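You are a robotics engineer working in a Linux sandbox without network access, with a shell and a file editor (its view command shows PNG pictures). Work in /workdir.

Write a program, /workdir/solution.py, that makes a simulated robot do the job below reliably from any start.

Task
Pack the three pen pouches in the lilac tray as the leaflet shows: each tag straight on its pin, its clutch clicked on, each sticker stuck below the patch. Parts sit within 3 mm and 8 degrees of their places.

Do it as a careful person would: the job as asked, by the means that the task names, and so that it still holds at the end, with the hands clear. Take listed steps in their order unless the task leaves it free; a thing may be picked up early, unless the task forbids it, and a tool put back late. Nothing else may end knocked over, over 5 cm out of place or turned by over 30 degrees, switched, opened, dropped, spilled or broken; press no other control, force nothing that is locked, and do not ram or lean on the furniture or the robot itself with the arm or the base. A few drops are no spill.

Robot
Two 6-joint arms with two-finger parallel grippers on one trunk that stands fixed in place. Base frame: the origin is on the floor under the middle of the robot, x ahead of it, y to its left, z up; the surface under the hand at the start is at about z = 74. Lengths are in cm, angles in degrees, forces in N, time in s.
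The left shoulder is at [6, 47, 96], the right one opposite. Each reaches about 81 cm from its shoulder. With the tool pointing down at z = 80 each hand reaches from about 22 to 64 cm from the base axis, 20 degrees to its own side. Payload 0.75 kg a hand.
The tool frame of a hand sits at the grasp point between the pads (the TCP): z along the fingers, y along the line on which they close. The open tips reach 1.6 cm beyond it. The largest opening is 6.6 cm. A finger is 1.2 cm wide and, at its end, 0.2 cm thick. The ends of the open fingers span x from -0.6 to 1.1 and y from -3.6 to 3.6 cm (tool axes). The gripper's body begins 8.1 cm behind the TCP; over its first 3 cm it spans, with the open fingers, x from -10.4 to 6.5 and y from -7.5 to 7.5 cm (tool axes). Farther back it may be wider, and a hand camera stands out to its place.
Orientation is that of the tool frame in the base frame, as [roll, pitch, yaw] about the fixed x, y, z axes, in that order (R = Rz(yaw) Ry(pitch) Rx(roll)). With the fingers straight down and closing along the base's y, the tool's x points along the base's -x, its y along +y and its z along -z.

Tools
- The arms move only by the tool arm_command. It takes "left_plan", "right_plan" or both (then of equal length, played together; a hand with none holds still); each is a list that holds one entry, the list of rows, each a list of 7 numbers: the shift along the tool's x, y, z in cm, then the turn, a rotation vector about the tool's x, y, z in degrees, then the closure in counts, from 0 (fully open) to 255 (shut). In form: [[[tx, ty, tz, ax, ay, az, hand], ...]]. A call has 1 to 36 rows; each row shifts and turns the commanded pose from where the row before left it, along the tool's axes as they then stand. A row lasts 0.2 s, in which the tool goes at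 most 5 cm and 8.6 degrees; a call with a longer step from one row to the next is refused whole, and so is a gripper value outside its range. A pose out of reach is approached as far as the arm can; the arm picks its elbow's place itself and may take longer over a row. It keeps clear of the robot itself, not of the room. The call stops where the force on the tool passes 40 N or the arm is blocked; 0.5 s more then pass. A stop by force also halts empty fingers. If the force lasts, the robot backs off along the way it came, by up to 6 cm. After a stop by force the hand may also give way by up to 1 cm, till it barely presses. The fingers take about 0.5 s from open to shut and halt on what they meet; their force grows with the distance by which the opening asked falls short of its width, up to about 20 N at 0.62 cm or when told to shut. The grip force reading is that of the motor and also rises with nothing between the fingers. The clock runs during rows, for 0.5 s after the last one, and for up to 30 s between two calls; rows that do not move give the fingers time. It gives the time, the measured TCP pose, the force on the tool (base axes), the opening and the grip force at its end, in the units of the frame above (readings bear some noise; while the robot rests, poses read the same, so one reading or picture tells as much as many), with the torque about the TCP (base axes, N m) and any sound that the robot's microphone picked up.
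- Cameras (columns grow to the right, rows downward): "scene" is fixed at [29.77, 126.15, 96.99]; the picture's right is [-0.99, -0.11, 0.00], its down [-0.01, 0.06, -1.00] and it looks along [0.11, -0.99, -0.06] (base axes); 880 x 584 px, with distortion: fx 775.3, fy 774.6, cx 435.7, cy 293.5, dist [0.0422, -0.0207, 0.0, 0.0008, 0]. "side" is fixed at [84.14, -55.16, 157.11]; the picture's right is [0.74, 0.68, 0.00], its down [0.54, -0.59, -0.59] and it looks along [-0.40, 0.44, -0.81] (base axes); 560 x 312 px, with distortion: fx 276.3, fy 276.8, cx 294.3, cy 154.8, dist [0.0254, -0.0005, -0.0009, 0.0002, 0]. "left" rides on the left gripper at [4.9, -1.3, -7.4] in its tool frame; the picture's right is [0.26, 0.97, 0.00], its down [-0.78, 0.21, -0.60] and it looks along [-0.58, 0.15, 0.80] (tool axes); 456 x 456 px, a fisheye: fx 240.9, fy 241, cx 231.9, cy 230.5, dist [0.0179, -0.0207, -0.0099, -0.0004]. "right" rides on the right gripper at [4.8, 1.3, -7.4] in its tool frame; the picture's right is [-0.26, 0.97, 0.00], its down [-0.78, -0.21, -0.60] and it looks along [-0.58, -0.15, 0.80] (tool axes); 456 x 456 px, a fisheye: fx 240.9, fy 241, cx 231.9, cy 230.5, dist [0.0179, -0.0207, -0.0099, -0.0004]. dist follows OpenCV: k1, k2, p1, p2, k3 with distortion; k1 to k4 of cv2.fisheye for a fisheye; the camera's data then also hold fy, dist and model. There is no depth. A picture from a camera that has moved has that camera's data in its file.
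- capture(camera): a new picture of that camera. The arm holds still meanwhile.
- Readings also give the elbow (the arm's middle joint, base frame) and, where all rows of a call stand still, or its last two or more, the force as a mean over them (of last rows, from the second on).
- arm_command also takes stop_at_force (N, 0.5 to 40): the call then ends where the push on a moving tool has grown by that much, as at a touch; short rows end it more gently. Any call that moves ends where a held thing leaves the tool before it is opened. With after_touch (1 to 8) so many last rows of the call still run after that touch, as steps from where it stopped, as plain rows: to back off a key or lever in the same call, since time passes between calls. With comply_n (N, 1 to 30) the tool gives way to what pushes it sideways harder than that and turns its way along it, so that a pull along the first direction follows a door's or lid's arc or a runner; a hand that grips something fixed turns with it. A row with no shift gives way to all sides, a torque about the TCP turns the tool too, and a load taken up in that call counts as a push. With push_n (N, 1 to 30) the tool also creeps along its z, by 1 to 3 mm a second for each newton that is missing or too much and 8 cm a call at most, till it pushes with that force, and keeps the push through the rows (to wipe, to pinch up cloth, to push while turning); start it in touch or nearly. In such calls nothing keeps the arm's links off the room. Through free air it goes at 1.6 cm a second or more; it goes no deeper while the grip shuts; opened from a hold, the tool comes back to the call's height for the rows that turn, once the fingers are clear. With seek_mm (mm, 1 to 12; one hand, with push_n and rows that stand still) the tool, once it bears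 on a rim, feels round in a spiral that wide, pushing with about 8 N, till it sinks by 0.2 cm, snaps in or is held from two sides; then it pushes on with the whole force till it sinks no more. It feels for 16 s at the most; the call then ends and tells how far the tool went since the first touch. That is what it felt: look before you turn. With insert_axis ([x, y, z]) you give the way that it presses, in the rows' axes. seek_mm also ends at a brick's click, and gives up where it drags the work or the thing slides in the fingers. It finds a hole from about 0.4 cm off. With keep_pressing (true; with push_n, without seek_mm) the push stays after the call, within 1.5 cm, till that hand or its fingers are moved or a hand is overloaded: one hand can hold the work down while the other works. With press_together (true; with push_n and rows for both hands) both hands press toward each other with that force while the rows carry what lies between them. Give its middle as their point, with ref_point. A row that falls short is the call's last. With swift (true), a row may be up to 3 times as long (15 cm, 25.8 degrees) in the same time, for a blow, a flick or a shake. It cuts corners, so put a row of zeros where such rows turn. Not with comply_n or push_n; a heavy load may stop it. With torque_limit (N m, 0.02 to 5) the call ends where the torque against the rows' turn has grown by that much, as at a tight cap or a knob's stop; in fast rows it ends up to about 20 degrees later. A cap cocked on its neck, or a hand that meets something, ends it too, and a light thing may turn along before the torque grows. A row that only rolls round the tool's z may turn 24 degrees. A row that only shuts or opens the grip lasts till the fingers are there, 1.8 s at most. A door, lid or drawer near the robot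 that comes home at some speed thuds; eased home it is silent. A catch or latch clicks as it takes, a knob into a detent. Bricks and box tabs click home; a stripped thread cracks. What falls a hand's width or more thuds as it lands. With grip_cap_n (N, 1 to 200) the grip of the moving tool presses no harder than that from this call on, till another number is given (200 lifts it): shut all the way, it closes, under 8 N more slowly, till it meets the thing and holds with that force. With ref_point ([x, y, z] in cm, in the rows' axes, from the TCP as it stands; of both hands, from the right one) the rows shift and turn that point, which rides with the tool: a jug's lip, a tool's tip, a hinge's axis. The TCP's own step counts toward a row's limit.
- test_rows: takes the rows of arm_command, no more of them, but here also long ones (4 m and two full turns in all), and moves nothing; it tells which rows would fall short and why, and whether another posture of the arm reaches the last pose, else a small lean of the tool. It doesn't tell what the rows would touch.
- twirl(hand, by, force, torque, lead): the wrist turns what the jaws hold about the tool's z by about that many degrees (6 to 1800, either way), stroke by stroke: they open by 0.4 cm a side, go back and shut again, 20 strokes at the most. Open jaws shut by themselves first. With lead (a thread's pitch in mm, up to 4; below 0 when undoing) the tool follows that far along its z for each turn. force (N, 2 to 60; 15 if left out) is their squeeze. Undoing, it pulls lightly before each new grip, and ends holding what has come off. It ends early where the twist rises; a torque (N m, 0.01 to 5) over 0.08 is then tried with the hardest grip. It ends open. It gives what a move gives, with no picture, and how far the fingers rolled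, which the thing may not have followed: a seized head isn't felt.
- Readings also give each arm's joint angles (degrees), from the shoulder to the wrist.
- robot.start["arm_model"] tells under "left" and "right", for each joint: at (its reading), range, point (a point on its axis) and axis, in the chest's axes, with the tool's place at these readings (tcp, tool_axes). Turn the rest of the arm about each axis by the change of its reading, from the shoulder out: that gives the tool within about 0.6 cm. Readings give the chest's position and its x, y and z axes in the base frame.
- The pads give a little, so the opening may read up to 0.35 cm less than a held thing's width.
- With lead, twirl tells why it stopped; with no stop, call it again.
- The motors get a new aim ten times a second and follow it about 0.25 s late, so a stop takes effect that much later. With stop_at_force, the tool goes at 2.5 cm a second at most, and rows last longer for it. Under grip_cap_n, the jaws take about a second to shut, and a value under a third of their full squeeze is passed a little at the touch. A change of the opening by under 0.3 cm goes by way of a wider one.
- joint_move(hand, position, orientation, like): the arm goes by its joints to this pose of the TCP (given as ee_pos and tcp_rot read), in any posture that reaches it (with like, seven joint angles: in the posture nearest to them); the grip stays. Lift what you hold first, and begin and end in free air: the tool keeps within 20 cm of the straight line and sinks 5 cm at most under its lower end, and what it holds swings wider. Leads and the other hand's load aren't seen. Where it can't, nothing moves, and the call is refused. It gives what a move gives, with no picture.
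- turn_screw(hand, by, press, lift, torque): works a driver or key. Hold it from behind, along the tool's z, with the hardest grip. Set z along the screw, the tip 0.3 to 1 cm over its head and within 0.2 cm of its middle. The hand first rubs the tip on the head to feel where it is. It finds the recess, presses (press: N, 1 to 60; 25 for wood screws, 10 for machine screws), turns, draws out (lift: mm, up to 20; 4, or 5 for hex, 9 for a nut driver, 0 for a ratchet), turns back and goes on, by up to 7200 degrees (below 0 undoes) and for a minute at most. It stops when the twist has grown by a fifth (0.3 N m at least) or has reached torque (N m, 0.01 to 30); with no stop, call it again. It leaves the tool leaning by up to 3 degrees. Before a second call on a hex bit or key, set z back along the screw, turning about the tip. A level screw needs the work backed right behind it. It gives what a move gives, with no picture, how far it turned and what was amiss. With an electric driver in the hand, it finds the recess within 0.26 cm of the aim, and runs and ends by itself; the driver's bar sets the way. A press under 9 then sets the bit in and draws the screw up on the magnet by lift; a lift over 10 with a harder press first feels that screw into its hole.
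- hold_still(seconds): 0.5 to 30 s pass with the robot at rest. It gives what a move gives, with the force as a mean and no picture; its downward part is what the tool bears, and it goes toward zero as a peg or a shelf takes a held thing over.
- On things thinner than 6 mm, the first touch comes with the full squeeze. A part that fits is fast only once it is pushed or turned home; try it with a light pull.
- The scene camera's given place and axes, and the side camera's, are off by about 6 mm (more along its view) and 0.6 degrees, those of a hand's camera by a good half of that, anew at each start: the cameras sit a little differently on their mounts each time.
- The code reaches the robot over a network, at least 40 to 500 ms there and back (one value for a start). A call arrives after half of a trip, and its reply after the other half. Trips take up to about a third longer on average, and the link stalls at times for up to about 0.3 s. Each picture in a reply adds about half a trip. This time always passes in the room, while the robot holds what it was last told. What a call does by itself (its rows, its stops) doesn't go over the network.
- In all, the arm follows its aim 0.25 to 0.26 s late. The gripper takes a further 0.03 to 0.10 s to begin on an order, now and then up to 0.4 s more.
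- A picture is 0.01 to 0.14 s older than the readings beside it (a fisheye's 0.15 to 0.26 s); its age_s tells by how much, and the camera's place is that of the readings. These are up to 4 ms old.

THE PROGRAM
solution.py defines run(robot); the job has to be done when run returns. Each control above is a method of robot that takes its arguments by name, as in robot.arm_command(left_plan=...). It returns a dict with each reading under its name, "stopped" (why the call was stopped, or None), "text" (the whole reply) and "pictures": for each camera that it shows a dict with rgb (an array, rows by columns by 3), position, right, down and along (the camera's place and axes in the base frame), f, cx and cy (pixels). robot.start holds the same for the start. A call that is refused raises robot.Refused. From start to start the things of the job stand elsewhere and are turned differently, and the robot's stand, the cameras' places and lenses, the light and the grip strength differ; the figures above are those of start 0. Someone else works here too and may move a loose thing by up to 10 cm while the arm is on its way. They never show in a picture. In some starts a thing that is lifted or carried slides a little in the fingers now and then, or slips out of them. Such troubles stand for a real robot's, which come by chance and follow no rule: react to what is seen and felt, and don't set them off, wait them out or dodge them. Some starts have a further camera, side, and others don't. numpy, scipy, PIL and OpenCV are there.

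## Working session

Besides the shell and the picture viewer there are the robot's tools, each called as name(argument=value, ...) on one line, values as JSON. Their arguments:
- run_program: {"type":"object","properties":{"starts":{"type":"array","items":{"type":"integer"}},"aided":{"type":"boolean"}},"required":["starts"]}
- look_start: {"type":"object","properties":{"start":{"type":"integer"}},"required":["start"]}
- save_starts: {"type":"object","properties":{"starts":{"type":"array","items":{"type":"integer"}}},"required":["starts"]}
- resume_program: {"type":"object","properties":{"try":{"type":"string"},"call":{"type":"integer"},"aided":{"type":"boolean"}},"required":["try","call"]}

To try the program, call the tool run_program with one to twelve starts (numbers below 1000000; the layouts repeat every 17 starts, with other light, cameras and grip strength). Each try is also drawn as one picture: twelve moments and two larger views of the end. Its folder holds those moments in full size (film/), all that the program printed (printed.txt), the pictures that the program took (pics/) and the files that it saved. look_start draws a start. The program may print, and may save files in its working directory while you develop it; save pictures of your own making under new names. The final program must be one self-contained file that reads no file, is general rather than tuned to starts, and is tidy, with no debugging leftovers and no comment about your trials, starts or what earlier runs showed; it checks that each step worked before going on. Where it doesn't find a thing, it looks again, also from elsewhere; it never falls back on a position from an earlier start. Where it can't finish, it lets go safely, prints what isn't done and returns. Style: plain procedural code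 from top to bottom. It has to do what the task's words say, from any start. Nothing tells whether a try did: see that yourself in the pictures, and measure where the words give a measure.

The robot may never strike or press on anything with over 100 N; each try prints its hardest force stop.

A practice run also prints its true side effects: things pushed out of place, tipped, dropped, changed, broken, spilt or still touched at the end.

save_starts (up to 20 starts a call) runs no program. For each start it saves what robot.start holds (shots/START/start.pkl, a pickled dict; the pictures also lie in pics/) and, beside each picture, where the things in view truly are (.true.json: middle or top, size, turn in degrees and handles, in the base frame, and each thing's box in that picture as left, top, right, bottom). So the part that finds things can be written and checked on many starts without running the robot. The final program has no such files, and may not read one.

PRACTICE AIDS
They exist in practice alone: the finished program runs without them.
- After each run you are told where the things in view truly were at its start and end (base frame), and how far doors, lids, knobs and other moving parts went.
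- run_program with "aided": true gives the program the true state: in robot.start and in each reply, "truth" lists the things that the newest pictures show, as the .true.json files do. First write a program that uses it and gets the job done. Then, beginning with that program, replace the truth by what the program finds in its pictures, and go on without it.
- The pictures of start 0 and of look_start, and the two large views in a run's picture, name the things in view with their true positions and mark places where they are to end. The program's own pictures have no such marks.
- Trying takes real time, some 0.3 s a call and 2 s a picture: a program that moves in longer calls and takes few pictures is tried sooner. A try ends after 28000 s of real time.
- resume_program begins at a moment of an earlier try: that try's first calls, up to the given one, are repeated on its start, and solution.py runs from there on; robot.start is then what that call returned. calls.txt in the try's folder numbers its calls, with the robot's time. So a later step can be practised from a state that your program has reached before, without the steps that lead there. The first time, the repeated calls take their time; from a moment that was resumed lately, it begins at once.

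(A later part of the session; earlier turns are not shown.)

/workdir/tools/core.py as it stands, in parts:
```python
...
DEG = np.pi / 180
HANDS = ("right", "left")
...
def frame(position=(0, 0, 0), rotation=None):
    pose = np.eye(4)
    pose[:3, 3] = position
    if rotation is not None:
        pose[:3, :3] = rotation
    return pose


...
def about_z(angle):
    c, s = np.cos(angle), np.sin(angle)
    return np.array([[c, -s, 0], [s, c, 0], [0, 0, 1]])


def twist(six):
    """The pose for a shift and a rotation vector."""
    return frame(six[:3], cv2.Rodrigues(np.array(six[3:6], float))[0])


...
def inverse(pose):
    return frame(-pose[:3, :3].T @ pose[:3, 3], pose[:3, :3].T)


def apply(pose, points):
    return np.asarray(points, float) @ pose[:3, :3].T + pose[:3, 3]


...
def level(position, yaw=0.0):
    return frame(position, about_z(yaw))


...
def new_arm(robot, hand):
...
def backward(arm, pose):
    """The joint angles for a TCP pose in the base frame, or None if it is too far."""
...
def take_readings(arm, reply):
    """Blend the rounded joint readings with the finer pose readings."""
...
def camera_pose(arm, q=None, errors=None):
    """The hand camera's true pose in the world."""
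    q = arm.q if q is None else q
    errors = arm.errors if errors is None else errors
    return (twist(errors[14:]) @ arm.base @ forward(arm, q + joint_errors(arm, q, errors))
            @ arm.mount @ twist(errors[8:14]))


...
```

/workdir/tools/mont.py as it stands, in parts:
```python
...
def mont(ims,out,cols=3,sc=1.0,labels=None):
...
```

```bash
cd /workdir && cat solution.py && cat tools/geo.py && cat tools/pnp0.py && cat tools/mont.py && cat tools/tr.py && cat tools/plot.py && cat tools/build.sh && ls runs v shots
```

```text
import sys;sys.path.insert(0,'/workdir/tools')
from dev import *
def run(robot):
    rng=np.random.default_rng(0);log=[]
    for h,spots in(('right',[((50,-8,82),0,20),((38,-40,80),0,0)]),('left',[((59,8,82),0,35)])):
        a=new_arm(robot,h)
        for p,yaw,pitch in spots:
            for k in range(7):
                G=pointing(p+rng.normal(size=3)*0.5,yaw*DEG,pitch*DEG)
                u=G[:3,3]-a.shoulder;u[2]=0;u/=np.linalg.norm(u);B=np.array([u,[-u[1],u[0],0],[0,0,1]])
                sl=-u*0.4*(k%2)+(0,0,1)
                follow(a,[joints_for(a,shifted(G,sl*d)) for d in(6,3)]);E=[]
                def err(H): return B@(tip_pose(a)[:3,3]-H)*10
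                g=G[:3,3]
                E.append(err(g+sl*3));rot=turn_between(G,tip_pose(a))/DEG
                for d in(1.2,0.6,0.25,0,0,0):
                    glide(a,g+sl*d-tip_pose(a)[:3,3]);E.append(err(g+sl*d))
                    if d==1.2: g=g+rng.normal(size=3)*0.1
                    if d==0 and np.abs(E[-1][:2]).max()<0.4: break
                glide(a,(0,0,-0.35));E.append(err(g-(0,0,0.35)))
                print(h,k,' '.join('(%.1f %.1f %.1f)'%tuple(e) for e in E),rot,turn_between(G,tip_pose(a))/DEG)
        follow(a,[joints_for(a,pointing((30,-40*a.side,100)))])
import numpy as np, cv2, pickle, json
from scipy.spatial.transform import Rotation as Rot
def T_of(R,p):
    T=np.eye(4);T[:3,:3]=R;T[:3,3]=p;return T
def camT(pic):
    R=np.array([pic['right'],pic['down'],pic['along']],float).T
    u,_,vt=np.linalg.svd(R); return T_of(u@vt,pic['position'])
def toolT(r,h):
    return T_of(Rot.from_euler('xyz',r[h+'_tcp_rot'],degrees=True).as_matrix(),r[h+'_ee_pos'])
def proj(pic,T,P):
    Q=(np.asarray(P,float)-T[:3,3])@T[:3,:3]
    k=pic['dist']
    if pic['model']=='fisheye':
        r=np.hypot(Q[...,0],Q[...,1])+1e-12; th=np.arctan2(r,Q[...,2]); t2=th*th
        s=th*(1+t2*(k[0]+t2*(k[1]+t2*(k[2]+t2*k[3]))))/r
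        s=np.where(th<1.25,s,1e3)
        return np.stack([pic['f']*s*Q[...,0]+pic['cx'],pic['fy']*s*Q[...,1]+pic['cy']],-1)
    x=Q[...,0]/Q[...,2];y=Q[...,1]/Q[...,2];r2=x*x+y*y;s=1+r2*(k[0]+r2*(k[1]+r2*k[4]))
    return np.stack([pic['f']*(x*s+2*k[2]*x*y+k[3]*(r2+2*x*x))+pic['cx'],pic['fy']*(y*s+k[2]*(r2+2*y*y)+2*k[3]*x*y)+pic['cy']],-1)
def ray(pic,T,uv):
    uv=np.asarray(uv,float);k=pic['dist']
    x=(uv[...,0]-pic['cx'])/pic['f'];y=(uv[...,1]-pic['cy'])/pic['fy'];d=np.hypot(x,y)+1e-12;th=d.copy()
    for _ in range(12):
        t2=th*th; th=d/(1+t2*(k[0]+t2*(k[1]+t2*(k[2]+t2*k[3]))))
    return np.stack([np.sin(th)*x/d,np.sin(th)*y/d,np.cos(th)],-1)@T[:3,:3].T
def hit(pic,T,uv,z):
    d=ray(pic,T,uv);return T[:3,3]+d*((z-T[2,3])/d[...,2])[...,None]
def ortho(pic,T,c,hx,hy,z,res):
    """rows: +x at top; cols: +y at left"""
    xs=c[0]+np.arange(hx,-hx-1e-9,-res);ys=c[1]+np.arange(hy,-hy-1e-9,-res)
    X,Y=np.meshgrid(xs,ys,indexing='ij');uv=proj(pic,T,np.stack([X,Y,X*0+z],-1)).astype(np.float32)
    return cv2.remap(pic['rgb'],uv[...,0],uv[...,1],cv2.INTER_CUBIC)
def dT(v):
    return T_of(Rot.from_rotvec(v[3:]).as_matrix(),v[:3])
import sys;sys.path.insert(0,'/workdir/tools')
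from mont import *; from geo import *
from scipy.optimize import least_squares
from scipy import ndimage as ni
HOLES=np.array([[1.8*i,y,0] for y in(4,-4) for i in range(-4,5)])
def find_holes(pic,T,c,res=0.05):
    o=ortho(pic,T,c,13,10,c[2],res).astype(np.float32).mean(-1)
    l=np.log(o+8)
    d=cv2.GaussianBlur(l,(0,0),0.5/res)-cv2.GaussianBlur(l,(0,0),0.25/res)
    bg=cv2.medianBlur(o.astype(np.uint8),int(1.8/res)|1).astype(np.float32)
    m=(o<0.72*bg)&(bg>60)
    n,lab,st,ce=cv2.connectedComponentsWithStats(m.astype(np.uint8))
    out=[]
    for i in range(1,n):
        w,h,a=st[i,2]*res,st[i,3]*res,st[i,4]*res*res
        if 0.6<w<1.15 and 0.6<h<1.15 and a>0.68*w*h: out.append([c[0]+13-ce[i,1]*res,c[1]+10-ce[i,0]*res,c[2]])
    return np.array(out).reshape(-1,3)
def fit(pic,c):
    T=camT(pic);c=np.array(c)
    for it in range(3):
        P=find_holes(pic,T,c); uv=proj(pic,T,P)
        if len(P)<8: return None
        M=HOLES+c
        if it==0:
            best=(-1,)
            for a in np.radians(np.arange(-8,8.1,1)):
              for s in (0.94,0.97,1,1.03,1.06):
                Mr=(HOLES@Rot.from_euler('z',a).as_matrix().T)*s+c
                for p in P:
                    for m in Mr:
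                        if np.linalg.norm(p-m)>4: continue
                        D=np.linalg.norm(P[:,None]-(Mr+p-m)[None],axis=-1); sc=np.exp(-(D.min(1)/0.35)**2).sum()-0.01*np.linalg.norm(p-m)
                        if sc>best[0]: best=(sc,D)
            D=best[1]
        else: D=np.linalg.norm(P[:,None]-M[None],axis=-1)
        k=D.min(1)<0.6;j=D.argmin(1)[k]
        r=least_squares(lambda v:(proj(pic,T@dT(v),M[j])-uv[k]).ravel(),np.zeros(6),loss='soft_l1',f_scale=0.3)
        T=T@dT(r.x)
    return T,k.sum(),np.sqrt((r.fun**2).mean())
if __name__=='__main__':
    L=pickle.load(open('runs/003_start0/log.pkl','rb'));o=[]
    for i in (2,12):
        r=L[i][1];p=r['pictures']['right'];T,n,e=fit(p,[43.3,-12.5,76.5])
        Tt=toolT(r,'right');Tr=T@np.linalg.inv(camT(p))@Tt
        print(n,e,'tcp err',(Tr[:3,3]-Tt[:3,3]).round(2),'rot',Rot.from_matrix(Tr[:3,:3]@Tt[:3,:3].T).as_rotvec(degrees=True).round(2))
        a=ortho(p,T,[43.3,-12.5],11,14,76.5,0.03)[...,::-1].copy()
        f=lambda x,y:(int(round((14-y)/0.03)),int(round((11-x)/0.03)))
        cv2.rectangle(a,f(9.8,12.3),f(-9.8,-12.3),(0,0,255))
        for y in(-8,0,8): cv2.rectangle(a,f(8.4,y+2.75),f(-8.4,y-2.75),(0,255,0))
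        o.append(a)
    mont(o,'v/a.png',2,1)
import cv2,numpy as np,sys
def mont(ims,out,cols=3,sc=1.0,labels=None):
    o=[]
    for i,a in enumerate(ims):
        a=cv2.resize(np.ascontiguousarray(a),None,fx=sc,fy=sc,interpolation=cv2.INTER_CUBIC)
        cv2.putText(a,str(labels[i] if labels else i),(5,20),0,0.6,(0,255,255),2); o.append(a)
    H=max(a.shape[0] for a in o);W=max(a.shape[1] for a in o)
    o=[cv2.copyMakeBorder(a,0,H-a.shape[0],0,W-a.shape[1],0) for a in o]
    while len(o)%cols: o.append(o[0]*0)
    cv2.imwrite(out,np.vstack([np.hstack(o[i:i+cols]) for i in range(0,len(o),cols)]))
import json,glob,pickle
def truth(s):
    T={}
    for f in glob.glob(f'/workdir/shots/{s}/pics/*.true.json'):
        for t in json.load(open(f))['things']:
            T[(t['name'],tuple(t['centre']))]=t
    return sorted(T.values(),key=lambda t:(t['name'],t['centre']))
if __name__=='__main__':
    import sys
    for s in map(int,sys.argv[1:]):
        d=pickle.load(open(f'/workdir/shots/{s}/start.pkl','rb'))
        print('==',s,d['chest position'],d['chest axes'][0],d['left_ee_pos'],d['right_ee_pos'],list(d['pictures']), d['pictures']['scene']['position'], d['pictures']['side']['position'])
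        for t in truth(s): print('  ',t['name'],t['centre'],t['size'],t['yaw'],t['tilt'],t['foot_top_z'],{k:v for k,v in t.items() if k not in('name','centre','size','yaw','tilt','foot_top_z','box')} or '')
import cv2,numpy as np
def plot(series,W=480,H=360,title=''):
    im=np.full((H,W,3),255,np.uint8);A=np.vstack([np.asarray(s,float) for s in series]);lo=A.min(0);hi=A.max(0);sp=np.maximum(hi-lo,1e-9)
    f=lambda p:(int(30+(p[0]-lo[0])/sp[0]*(W-40)),int(H-25-(p[1]-lo[1])/sp[1]*(H-50)))
    cols=[(200,0,0),(0,0,220),(0,150,0),(0,140,200),(160,0,160),(0,0,0)]
    for k,s in enumerate(series):
        for p,q in zip(s[:-1],s[1:]): cv2.line(im,f(p),f(q),cols[k%6],1,cv2.LINE_AA)
        for p in s: cv2.circle(im,f(p),2,cols[k%6],-1)
    cv2.putText(im,f'{title} x {lo[0]:.2f}..{hi[0]:.2f} y {lo[1]:.2f}..{hi[1]:.2f}',(30,H-6),0,0.45,(0,0,0),1)
    return im
#!/bin/sh
cd /workdir; cat src/[0-9]*.py > tools/core.py
runs:
002_start0
003_start0
004_start5
004_start7
005_start7
006_start7
007_start7
008_start7
009_start7

shots:
0
1
10
11
12
13
14
15
16
2
3
4
5
6
7
8
9

v:
a.png
b.png
c.png
m0.png
m1.png
m2.png
```

View /workdir/start0/pics/000_side.png

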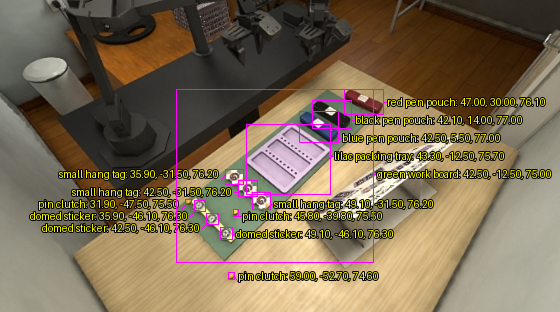

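```bash
cd /workdir && python3 -c "
import sys;sys.path.insert(0,'tools')
from mont import *; import pickle
L=pickle.load(open('runs/003_start0/log.pkl','rb'))
print([(i,n) for i,(n,r) in enumerate(L)])
mont([r['pictures']['right']['rgb'][::-1,::-1,::-1] for n,r in L],'v/a.png',4,0.9,[f'{i} {n}' for i,(n,r) in enumerate(L)])
" && python3 tools/tr.py 0
```

```text
[(0, 'leaflet'), (1, 'leaflet2'), (2, 'tray'), (3, 'tags'), (4, 'tags'), (5, 'tags'), (6, 'stick'), (7, 'stick'), (8, 'clutch'), (9, 'clutch'), (10, 'x'), (11, 'x'), (12, 'x')]
== 0 [0.01, -0.0, 95.99] [1.0, 0.0, 0.0] [33.36, 11.73, 101.57] [26.87, -10.71, 107.3] ['scene', 'right', 'left', 'side'] [ 29.77 126.15  96.99] [ 84.14 -55.16 157.11]
   black pen pouch [42.1, 14.0, 77.0] [5.2, 16.5, 4.2] -88.0 0 [74.9, 79.0] 
   blue pen pouch [42.5, 5.5, 77.0] [5.2, 16.5, 4.2] -91.0 0 [74.9, 79.0] 
   domed sticker [35.9, -46.1, 76.3] [3.4, 3.4, 0.3] -90.0 0 [76.1, 76.4] 
   domed sticker [42.5, -46.1, 76.3] [3.4, 3.4, 0.3] -90.0 0 [76.1, 76.4] 
   domed sticker [49.1, -46.1, 76.3] [3.4, 3.4, 0.3] -90.0 0 [76.1, 76.4] 
   green work board [42.5, -12.5, 75.0] [78.0, 24.0, 2.1] -90.0 0 [74.0, 76.1] 
   lilac packing tray [43.3, -12.5, 75.7] [24.6, 19.6, 1.6] -90.0 0 [74.9, 76.5] 
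   pin clutch [31.9, -47.5, 75.5] [1.5, 1.5, 1.3] 128.0 0 [74.9, 76.2] 
   pin clutch [45.8, -39.8, 75.5] [1.5, 1.5, 1.3] 151.0 0 [74.9, 76.2] 
   pin clutch [59.0, -52.7, 74.6] [1.5, 1.5, 1.3] -105.0 0 [74.0, 75.3] 
   red pen pouch [47.0, 30.0, 76.1] [5.2, 16.5, 4.2] -83.0 0 [74.0, 78.1] 
   small hang tag [35.9, -31.5, 76.2] [4.8, 5.4, 0.1] -87.0 0 [76.1, 76.2] 
   small hang tag [42.5, -31.5, 76.2] [4.8, 5.4, 0.1] -94.0 0 [76.1, 76.2] 
   small hang tag [49.1, -31.5, 76.2] [4.8, 5.4, 0.1] -88.0 0 [76.1, 76.2] 
```

View /workdir/v/a.png

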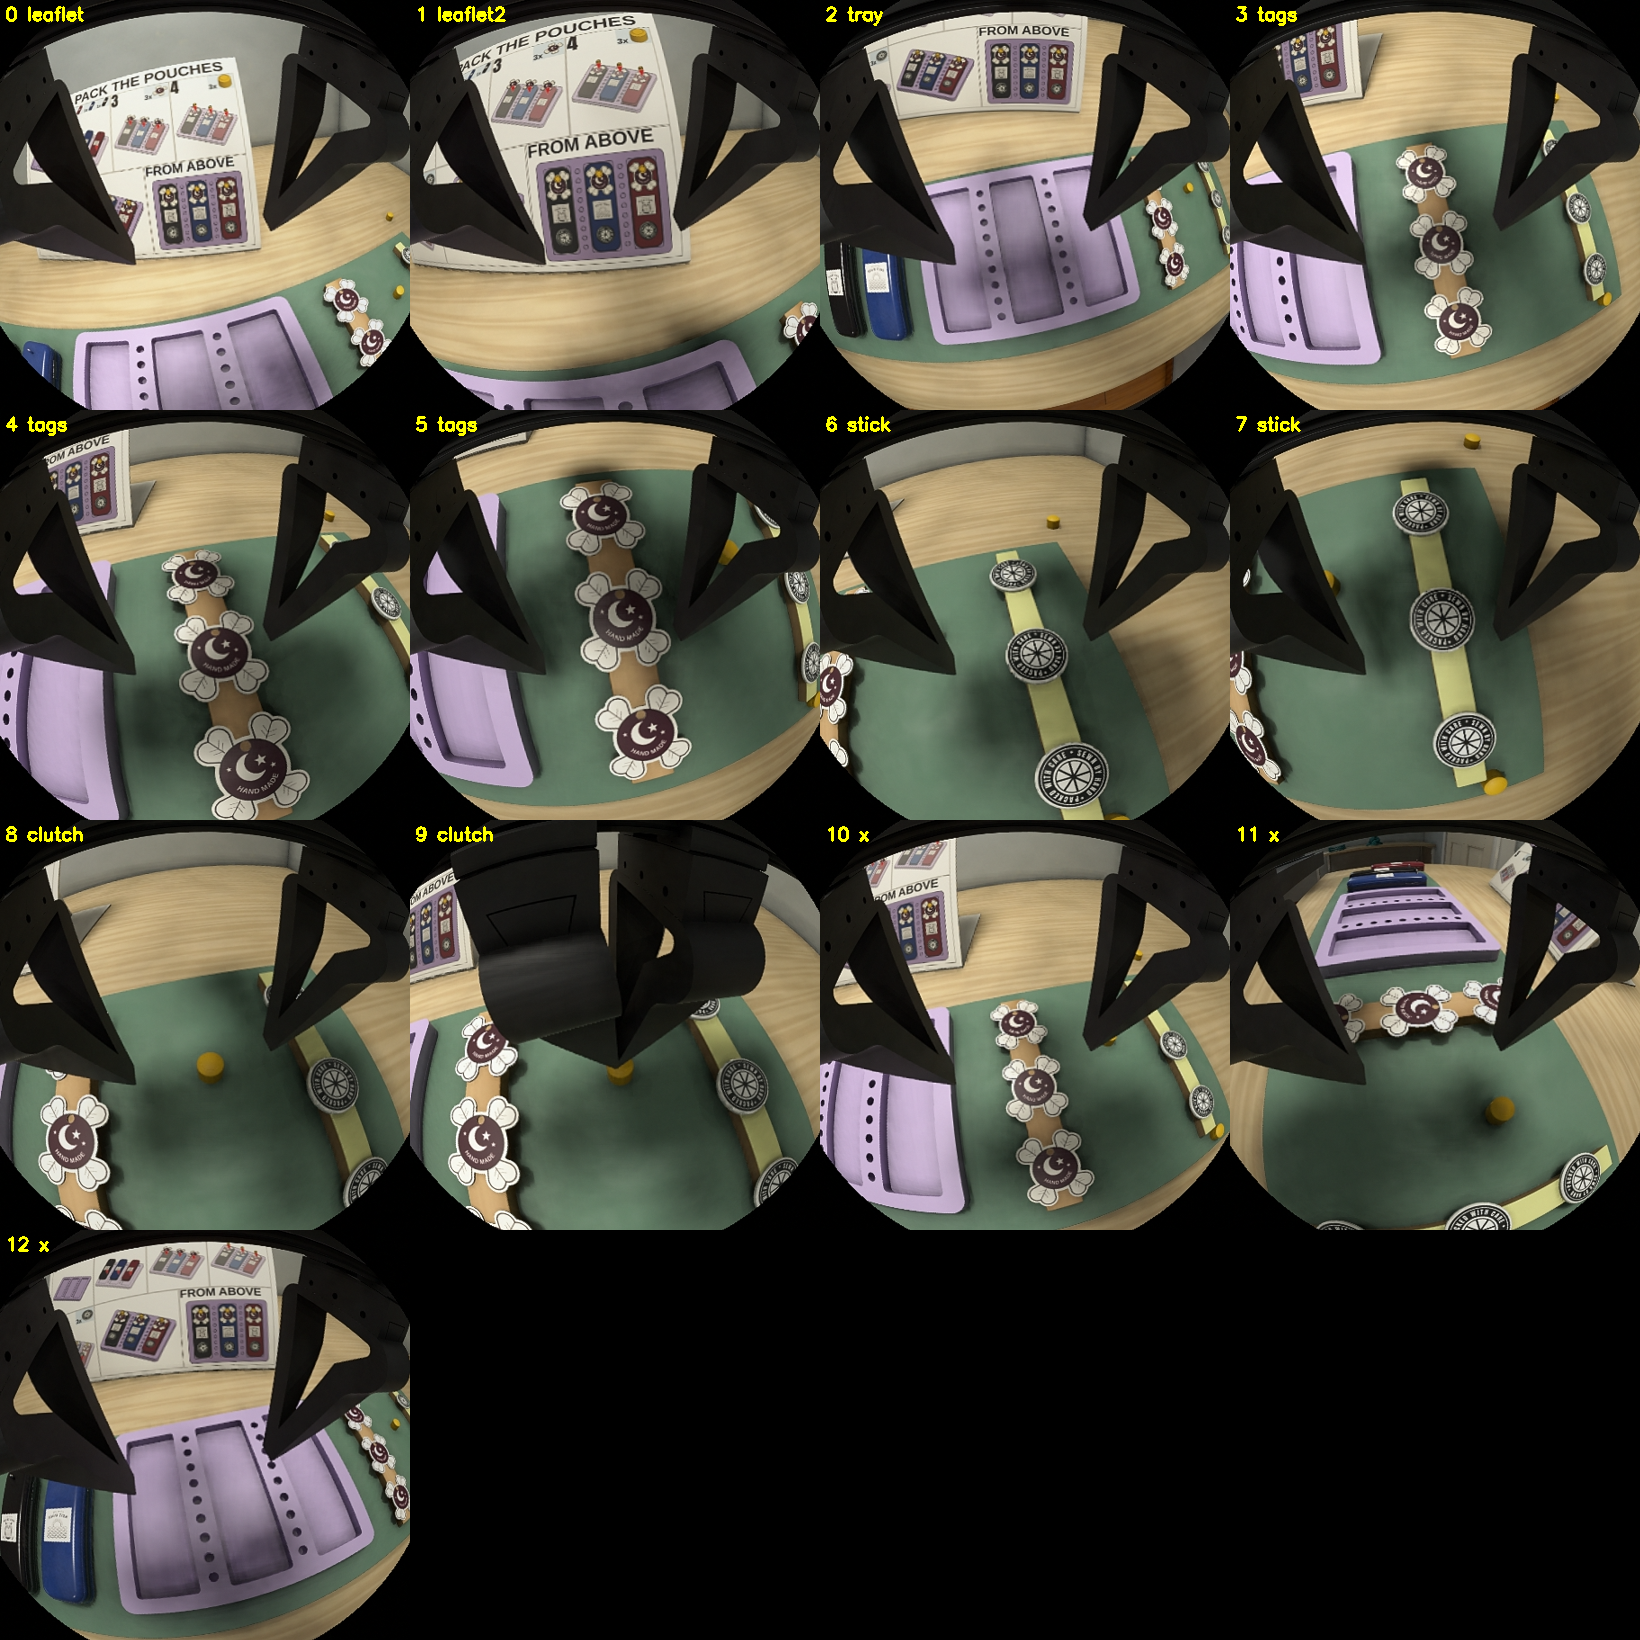

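```bash
cd /workdir && python3 -c "
import sys;sys.path.insert(0,'tools')
from mont import *; import pickle
L=pickle.load(open('runs/003_start0/log.pkl','rb'))
p=L[3][1]['pictures']['right']
print({k:v for k,v in p.items() if k!='rgb'})
print(L[3][1]['text'])
mont([L[i][1]['pictures']['right']['rgb'][::-1,::-1,::-1] for i in (8,9)],'v/a.png',2,2)
g=lambda a:(255*(a/255.)**0.5).astype(np.uint8)
mont([g(L[i][1]['pictures']['right']['rgb'][::-1,::-1,::-1]) for i in (0,9)],'v/a.png',2,2)
"; cat tools/an3.py
```

```text
{'position': array([ 41.  , -29.91,  94.03]), 'right': array([ 0.244 ,  0.9661, -0.0845]), 'down': array([ 0.9367, -0.2122,  0.2785]), 'along': array([ 0.2511, -0.1471, -0.9567]), 'f': 240.9, 'cx': 231.9, 'cy': 230.5, 'fy': 241.0, 'dist': array([ 0.0179, -0.0207, -0.0099, -0.0004]), 'model': 'fisheye', 'age_s': 0.248}
time_s: 11.1
left_ee_pos: [33.36, 11.74, 101.61]
left_tcp_rot: [178.9, -0.8, 179.8]
left_wrist_force: [-2.8, 3.4, -1.4]
left_wrist_torque: [-0.06, -0.07, 0.03]
left_opening: 6.63
left_finger_force: 0.0
left_joint angles: [52.2, 18.4, 0.0, 73.5, 0.0, 89.5, 51.9]
left_elbow: [15.39, 34.97, 122.37]
right_ee_pos: [42.86, -31.09, 85.44]
right_tcp_rot: [179.5, -21.0, 179.9]
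right_wrist_force: [11.3, 3.5, -2.9]
right_wrist_torque: [0.0, 0.07, -0.15]
right_opening: 6.6
right_finger_force: 0.0
right_joint angles: [19.7, 31.0, 0.0, 88.1, 7.5, 80.8, 17.3]
right_elbow: [25.32, -40.12, 118.49]
right joints allow a turn about the tool's z of: [150.0, -190.0]
chest position: [0.01, -0.0, 95.99]
chest axes: [[1.0, 0.0, 0.0], [0.0, 1.0, 0.0], [0.0, 0.0, 1.0]]
import sys;sys.path.insert(0,'/workdir/tools')
from geo import *; from kin import *
from scipy.optimize import least_squares
np.set_printoptions(precision=2,suppress=True,linewidth=200)
def grav(a,q):
    T,Jm,A,P=a.fk(q,True)
    # lumped masses
    pts=[(P[1]+P[2])/2,(P[2]+P[4])/2,P[4]*0.55+T[:3,3]*0.45];ms=[0.8,0.8,0.9];first=[2,4,6]
    tau=np.zeros(6)
    for p,m,f in zip(pts,ms,first):
        for j in range(f): tau[j]+=np.cross(A[j],p-P[j])[2]*-m*9.81/100
    return tau
for run in ('004_start5','004_start7'):
  am,ca,cp,D=pickle.load(open(f'runs/{run}/an1.pkl','rb'))
  st={'arm_model':am,'chest axes':ca,'chest position':cp}
  for h in('right','left'):
    a=Arm(st,h);S=[];prev=a.q0
    Xn=np.mean([np.linalg.inv(d['Tt'])@d['C'] for d in D if d['h']==h and 'C' in d],0);u,_,vt=np.linalg.svd(Xn[:3,:3]);Xn[:3,:3]=u@vt
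    for d in D:
        if d['h']!=h: continue
        if d['Tc'] is not None:
            Tt=d['C']@np.linalg.inv(Xn);q,_=a.ik(Tt,d['qr'])
            S.append((q,np.sign(q-prev),grav(a,q),d['Tc']@np.linalg.inv(Xn),d['qc']-q,Tt))
        prev=d['qr']
    print(run,h,len(S),Xn[:3,3],Xn[:3,:3].T.round(4).tolist())
    def res(v,use):
        v=v*use;out=[]
        for q,sg,tau,Tr,e,_ in S:
            T=dT(v[24:30]*[1,1,1,.01,.01,.01])@a.fk(q+np.radians(v[:6]+v[6:12]*tau+v[12:18]*sg))@dT(v[18:24]*[1,1,1,np.pi/180,np.pi/180,np.pi/180])
            out.append(np.r_[T[:3,3]-Tr[:3,3],Rot.from_matrix(T[:3,:3]@Tr[:3,:3].T).as_rotvec(degrees=True)*0.3])
        return np.r_[np.ravel(out),v*0.01]
    for name,idx in(('tool',range(18,24)),('off+tool',[*range(6),*range(18,24)]),('+grav',[*range(12),*range(18,24)]),('+back',range(24)),('+base',range(30))):
        use=np.zeros(30);use[list(idx)]=1
        r=least_squares(res,np.zeros(30),args=(use,),loss='soft_l1',f_scale=0.1)
        e=r.fun[:-30].reshape(-1,6)/[1,1,1,.3,.3,.3]
        print('  ',name,e.std(0),'|',*(r.x*use).reshape(5,6))
```

View /workdir/v/a.png

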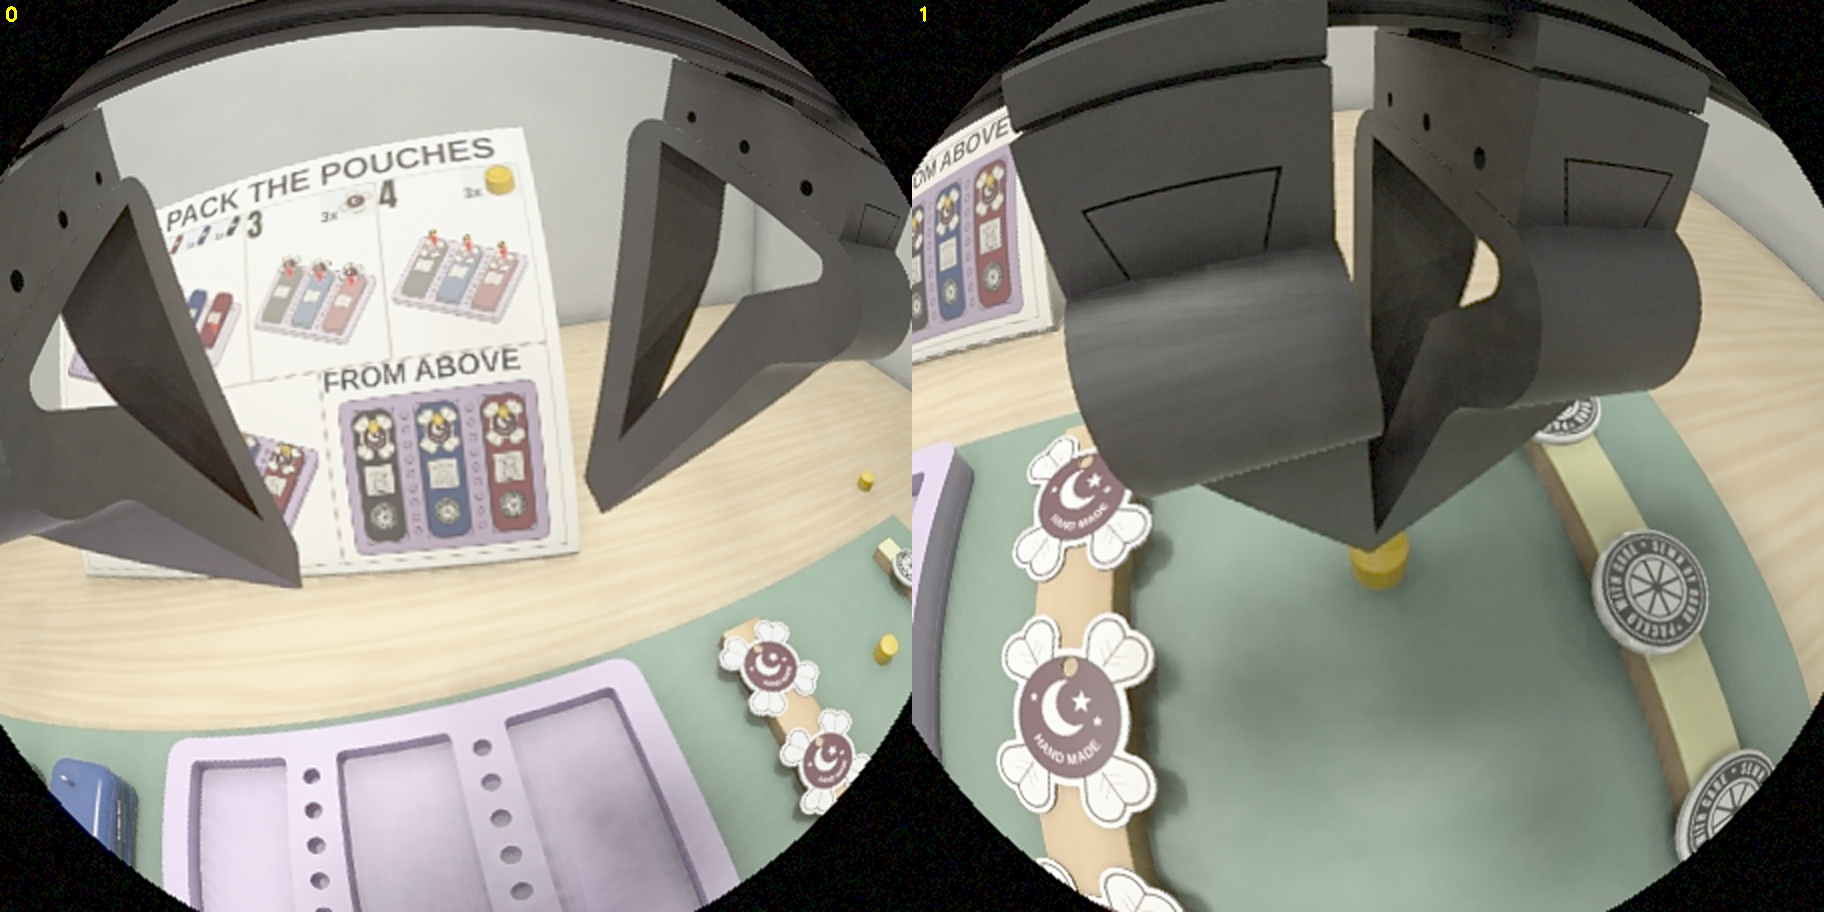

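```bash
cd /workdir
cat > src/40_camera.py <<'E'
# ---------------------------------------------------------------- cameras

def stated_camera(picture):
    u, _, vt = np.linalg.svd(np.array([picture["right"], picture["down"], picture["along"]], float).T)
    return frame(picture["position"], u @ vt)


def view_of(arm, picture):
    arm.q = backward(arm, stated_camera(picture) @ inverse(arm.mount))
    rgb = picture["rgb"].astype(np.float32)
    return SimpleNamespace(arm=arm, q=arm.q.copy(), pose=camera_pose(arm), opening=arm.opening, rgb=rgb,
                           grey=rgb.mean(axis=2), focal=np.array([picture["f"], picture["fy"]]),
                           centre=np.array([picture["cx"], picture["cy"]]), dist=picture["dist"],
                           clear=np.ones(rgb.shape[:2], np.float32))


def look(arm):
    return view_of(arm, arm.robot.capture(camera=arm.hand)["pictures"][arm.hand])


def stretch(view, angle):
    k, square = view.dist, angle * angle
    return 1 + square * (k[0] + square * (k[1] + square * (k[2] + square * k[3])))


def project(view, points):
    """The pixels of world points; those beyond the lens's rim land far outside the picture."""
    local = (np.asarray(points, float) - view.pose[:3, 3]) @ view.pose[:3, :3]
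    radius = np.hypot(local[..., :1], local[..., 1:2]) + 1e-9
    angle = np.arctan2(radius, local[..., 2:])
    return view.centre + view.focal * local[..., :2] / radius * np.where(angle < 1.2, angle * stretch(view, angle), 9)


def rays(view, pixels):
    flat = (np.asarray(pixels, float) - view.centre) / view.focal
    radius = angle = np.linalg.norm(flat, axis=-1, keepdims=True) + 1e-9
    for _ in range(8):
        angle = radius / stretch(view, angle)
    return np.concatenate([flat / radius * np.sin(angle), np.cos(angle)], axis=-1) @ view.pose[:3, :3].T


def on_level(view, pixels, height):
    """Where the rays of these pixels meet a level plane."""
    along = rays(view, pixels)
    return view.pose[:3, 3] + along * (height - view.pose[2, 3]) / np.minimum(along[..., 2:], -0.02)


def sample(image, pixels):
    pixels = np.asarray(pixels, np.float32)
    grid = pixels if pixels.ndim == 3 else pixels.reshape(-1, 1, 2)
    return cv2.remap(image, grid, None, cv2.INTER_LINEAR).reshape(pixels.shape[:-1] + image.shape[2:])


def lattice(half_x, half_y, cell):
    x, y = np.meshgrid(*(np.arange(-round(half / cell), round(half / cell) + 1) * cell for half in (half_x, half_y)),
                       indexing="ij")
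    return np.stack([x, y, 0 * x], axis=-1)


def plan_view(view, pose, half_x, half_y, cell):
    """The picture laid flat on the x-y plane of a pose: its colours, where they count, and the places."""
    places = apply(pose, lattice(half_x, half_y, cell))
    pixels = project(view, places)
    return sample(view.rgb, pixels), sample(view.clear, pixels) > 0.9, places


def blurred(image, width):
    return cv2.GaussianBlur(image.astype(np.float32), (0, 0), width)


E
cat > src/45_edges.py <<'E'
# ---------------------------------------------------------------- fitting outlines

def outline(corners, spacing, sign=1):
    """Rows of point and direction along a closed line; the side to the left is the brighter for sign 1."""
    corners = np.asarray(corners, float)
    loop = np.vstack([corners, corners[:1]])
    length = np.r_[0, np.cumsum(np.linalg.norm(np.diff(loop, axis=0), axis=1))]
    count = max(8, round(length[-1] / spacing))
    marks = (np.arange(count) + 0.5) * length[-1] / count
    behind, points, ahead = (np.stack([np.interp(marks + lead, length, column) for column in loop.T], axis=1)
                             for lead in (-0.02, 0, 0.02))
    return np.hstack([points, sign * (ahead - behind) / np.linalg.norm(ahead - behind, axis=1, keepdims=True)])


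def circle(x, y, z, radius):
    angles = np.linspace(0, 2 * np.pi, 72, endpoint=False)
    return np.stack([x + radius * np.cos(angles), y + radius * np.sin(angles), z + 0 * angles], axis=1)


def oblong(x, y, z, half_x, half_y, radius):
    """A rectangle with round corners, counter-clockwise."""
    points = circle(0, 0, 0, radius)
    signs = np.repeat([(1, 1, 0), (-1, 1, 0), (-1, -1, 0), (1, -1, 0)], 18, axis=0)
    return points + signs * (half_x - radius, half_y - radius, 0) + (x, y, z)


def find_edges(view, image, pose, edges, reach, least):
    """For each model edge: the nearest fitting step in the image, its normal, and whether there is one."""
    points = apply(pose, edges[:, :3])
    pixels = project(view, points)
    along = project(view, points + 0.01 * edges[:, 3:] @ pose[:3, :3].T) - pixels
    normals = np.stack([along[:, 1], -along[:, 0]], axis=1) / (np.linalg.norm(along, axis=1, keepdims=True) + 1e-12)
    steps = np.arange(-reach - 1.5, reach + 1.51, 0.5)
    profile = sample(image, pixels[:, None] + steps[:, None] * normals[:, None])
    rise, steps = profile[:, 4:] - profile[:, :-4], steps[2:-2]
    peaks = (rise[:, 1:-1] >= rise[:, :-2]) & (rise[:, 1:-1] > rise[:, 2:])
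    best = np.argmax(rise[:, 1:-1] * peaks * np.exp(-0.7 * (steps[1:-1] / reach) ** 2), axis=1)
    rows = np.arange(len(edges))
    before, top, after = (rise[rows, best + k] for k in range(3))
    offsets = steps[best + 1] + np.clip(0.25 * (after - before) / np.maximum(2 * top - before - after, 1e-6), -0.25, 0.25)
    targets = pixels + offsets[:, None] * normals
    visible = sample(view.clear, pixels) > 0.9
    return targets, normals, visible & peaks[rows, best] & (top > least), visible


def fit_outline(view, image, pose, edges, spread, reaches=(6, 3, 2), least=10):
    """Lay a model's edges on those of an image.

    spread says how far the pose may be off along and about its own axes.  The answer holds the pose,
    its covariance, the number of edges in view and the share of them that were found in place.
    """
    spread, six = np.asarray(spread, float) + 1e-6, np.zeros(6)
    for reach in reaches:
        targets, normals, found, visible = find_edges(view, image, pose @ twist(six), edges, reach, least)
        for softness in (reach / 2, reach / 3, reach / 5):
            misses = [np.sum((project(view, apply(pose @ twist(six + step), edges[:, :3])) - targets) * normals, axis=1)
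                      for step in np.vstack([np.zeros(6), np.eye(6) * 1e-4])]
            slope = (np.array(misses[1:]) - misses[0]).T / 1e-4
            weights = found / (1 + (misses[0] / softness) ** 2) ** 2 / 0.5 ** 2
            covariance = np.linalg.inv((slope.T * weights) @ slope + np.diag(spread ** -2))
            six -= covariance @ ((slope.T * weights) @ misses[0] + six / spread ** 2)
    good = found & (np.abs(misses[0]) < 0.9)
    return SimpleNamespace(pose=pose @ twist(six), covariance=covariance, seen=visible.mean(),
                           share=good.sum() / max(visible.sum(), 1), good=good)


E
cat > src/50_tray.py <<'E'
# ---------------------------------------------------------------- the tray and the arms' calibration

TABLE, BOARD, RAIL = -2.5, -1.6, -0.4                     # heights over the tray's top
TABLE_IN_BASE = 74.0
TRAY_HOLES = np.array([(1.8 * k, y, 0) for y in (4, -4) for k in range(-4, 5)])
HOLE_EDGES = np.vstack([outline(circle(*hole, 0.425), 0.33, -1) for hole in TRAY_HOLES])
TRAY_EDGES = np.vstack([HOLE_EDGES, outline(oblong(0, 0, 0, 9.8, 12.3, 1.2), 0.8)])


def search_tray(view, near, reach):
    """The pose at which the two rows of dark holes fit best within reach of a place, or None."""
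    cell = 0.12
    rgb, valid, places = plan_view(view, level(near), reach + 10, reach + 10, cell)
    light = np.log(rgb.mean(axis=2) + 10)
    dark = np.clip(blurred(light, 0.6 / cell) - blurred(light, 0.25 / cell), -0.05, 0.1) * valid
    dark *= blurred(rgb[..., 2] - rgb[..., 1], 0.8 / cell) > -8
    dark = blurred(dark, 0.15 / cell)
    between = np.array([(1.8 * k + 0.9, y, 0) for y in (4, -4) for k in range(-4, 4)])
    beyond = np.array([(x, y, 0) for x in (9, -9) for y in (4, -4)])
    marks = np.vstack([TRAY_HOLES, between, beyond])
    signs = np.repeat([1, -1, -1], [len(TRAY_HOLES), len(between), len(beyond)])
    size, rim, best = len(dark), round(10 / cell), (0, None)
    for yaw in np.arange(-10, 10.1, 2) * DEG:
        for scale in (0.9, 0.95, 1, 1.05, 1.1):
            offsets = np.round(scale * marks @ about_z(yaw).T / cell).astype(int).clip(-rim, rim) + rim
            score = sum(sign * dark[i:size - 2 * rim + i, j:size - 2 * rim + j] for sign, (i, j, _) in zip(signs, offsets))
            i, j = np.unravel_index(np.argmax(score), score.shape)
            if score[i, j] > best[0]:
                eye = view.pose[:3, 3]
                best = score[i, j], level(eye + (places[i + rim, j + rim] - eye) / scale, yaw)
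    return best[1]


def fit_tray(view, guess):
    fit = fit_outline(view, view.grey, guess, HOLE_EDGES, [1, 1, 1, 0.08, 0.08, 0.08], (4, 3, 2))
    fit = fit_outline(view, view.grey, fit.pose, TRAY_EDGES, [1, 1, 1, 0.08, 0.08, 0.08], (4, 2, 2))
    return fit


E
sh tools/build.sh
cat > tools/show.py <<'E'
import sys;sys.path.insert(0,'/workdir/tools')
from core import *
from mont import mont
def draw(view,items,sc=2,gamma=0.7,crop=None):
    """items: (pose,edges or points,colour[,good])"""
    im=(255*(view.rgb/255)**gamma).astype(np.uint8)[...,::-1]
    im=cv2.resize(im,None,fx=sc,fy=sc,interpolation=cv2.INTER_CUBIC)
    for it in items:
        uv=(project(view,apply(it[0],np.asarray(it[1])[:,:3]))+0.5)*sc-0.5
        for k,p in enumerate(uv):
            c=it[2] if len(it)<4 or it[3][k] else (0,0,255)
            if abs(p).max()<5000: cv2.circle(im,(int(p[0]*16),int(p[1]*16)),14,c,-1,cv2.LINE_AA,4)
    if crop is not None:
        c,r=crop;c=np.clip(np.round(np.array(c)*sc).astype(int),r*sc,(456-r)*sc);im=im[c[1]-r*sc:c[1]+r*sc,c[0]-r*sc:c[0]+r*sc]
    return np.ascontiguousarray(im[::-1,::-1])
def flat(view,pose,hx,hy,cell,gamma=0.8):
    P=apply(pose,lattice(hx,hy,cell));uv=project(view,P).astype(np.float32)
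    a=np.clip(cv2.remap(view.rgb,uv,None,cv2.INTER_CUBIC),0,255)
    return np.ascontiguousarray((255*(a/255)**gamma).astype(np.uint8)[::-1,::-1,::-1])
class Fake:
    def __init__(s,start): s.start=start
E
cat > tools/t1.py <<'E'
from show import *; import pickle,time
np.set_printoptions(precision=2,suppress=True,linewidth=200)
start,tray,L=pickle.load(open('runs/004_start5/log.pkl','rb'));o=[]
arms={h:new_arm(Fake(start),h) for h in HANDS}
for k,(h,G,r) in enumerate(L):
    a=arms[h];take_readings(a,r);v=view_of(a,r['pictures'][h]);t=time.time()
    g=search_tray(v,np.r_[tray[:2],76.5],5);t1=time.time();f=fit_tray(v,g)
    print(k,h,g[:3,3],f.pose[:3,3],round(f.seen,2),round(f.share,2),f.good[:len(HOLE_EDGES)].mean().round(2),np.sqrt(np.diag(f.covariance))*[10,10,10,57,57,57],round(t1-t,2),round(time.time()-t1,2))
    if k%12==0: o.append(draw(v,[(f.pose,TRAY_EDGES,(0,255,0),f.good)]))
mont(o,'v/a.png',3,0.7)
E
python3 tools/t1.py
```

```text
Traceback (most recent call last):
  File "/workdir/tools/t1.py", line 6, in <module>
    a=arms[h];take_readings(a,r);v=view_of(a,r['pictures'][h]);t=time.time()
                                             ~~~~~~~~~~~~~^^^
KeyError: 'left'
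```

View /workdir/v/a.png

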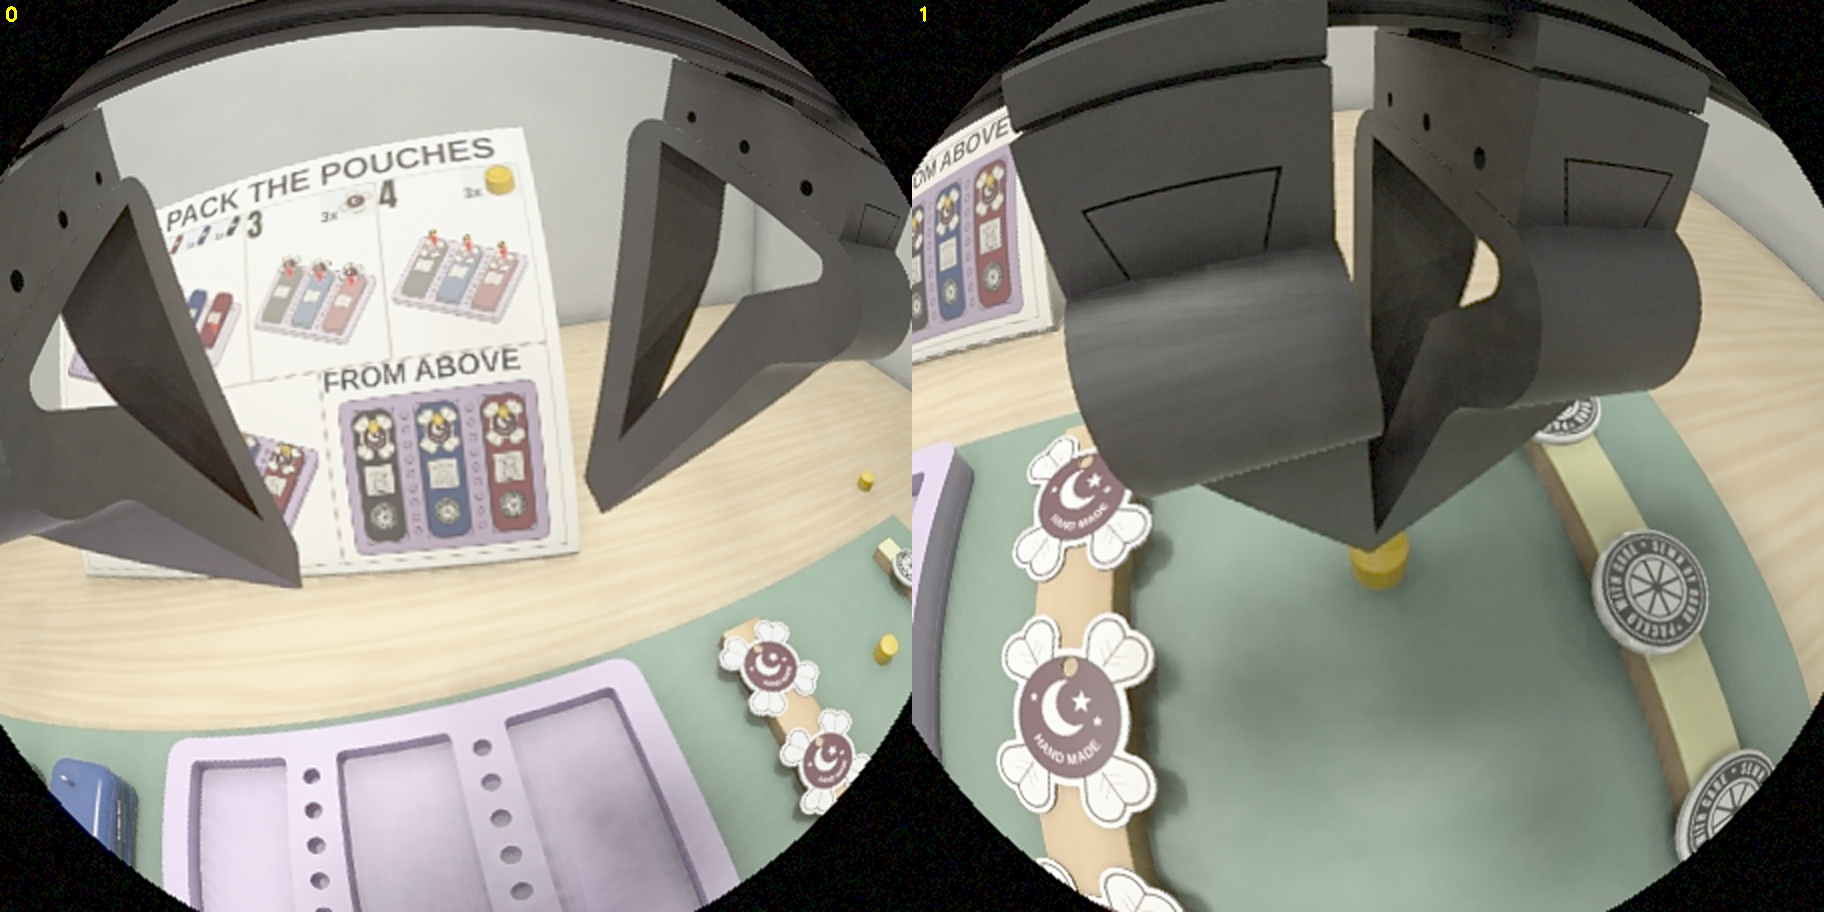

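```bash
cd /workdir && sed -i "s/    a=arms\[h\];take_readings(a,r)/    if h not in r['pictures']: continue\n    a=arms[h];take_readings(a,r)/" tools/t1.py && python3 -c "
import pickle
start,tray,L=pickle.load(open('runs/004_start5/log.pkl','rb'));print(len(L),tray,[(h,list(r['pictures'])) for h,G,r in L][:5], list(start['pictures']))" ; python3 tools/t1.py | awk 'NR%3==0'
```

```text
76 [43.3, 2.5, 75.7] [('left', []), ('right', ['right']), ('right', ['right']), ('right', ['right']), ('right', ['right'])] ['scene', 'right', 'left', 'side']
3 right [43.67  1.4  77.71] [43.84  1.36 77.13] 1.0 0.92 1.0 [0.07 0.08 0.18 0.13 0.13 0.06] 0.02 0.01
6 right [43.18  1.66 76.5 ] [43.22  1.64 76.77] 0.77 0.94 0.81 [0.07 0.06 0.15 0.09 0.14 0.05] 0.02 0.01
9 right [43.63  1.21 77.56] [43.61  1.3  77.49] 1.0 0.91 0.94 [0.08 0.07 0.15 0.11 0.11 0.05] 0.02 0.01
12 right [43.18  1.3  76.5 ] [43.23  1.07 76.92] 1.0 0.92 0.94 [0.08 0.07 0.13 0.08 0.13 0.05] 0.02 0.01
15 right [43.06  1.78 76.5 ] [43.17  1.64 76.88] 1.0 0.75 0.72 [0.08 0.06 0.11 0.08 0.12 0.05] 0.02 0.01
18 right [43.38  1.61 77.16] [43.24  1.68 77.24] 0.93 0.85 1.0 [0.07 0.07 0.12 0.08 0.08 0.05] 0.02 0.01
21 right [42.65  0.21 75.46] [42.74  0.24 75.28] 1.0 0.95 1.0 [0.06 0.07 0.12 0.1  0.11 0.05] 0.02 0.01Traceback (most recent call last):
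  File "/workdir/tools/t1.py", line 7, in <module>
    a=arms[h];take_readings(a,r);v=view_of(a,r['pictures'][h]);t=time.time()
                                   ~~~~~~~^^^^^^^^^^^^^^^^^^^^
  File "/workdir/tools/core.py", line 302, in view_of
    return SimpleNamespace(arm=arm, q=arm.q.copy(), pose=camera_pose(arm), opening=arm.opening, rgb=rgb,
                                      ^^^^^^^^^^
AttributeError: 'NoneType' object has no attribute 'copy'
```

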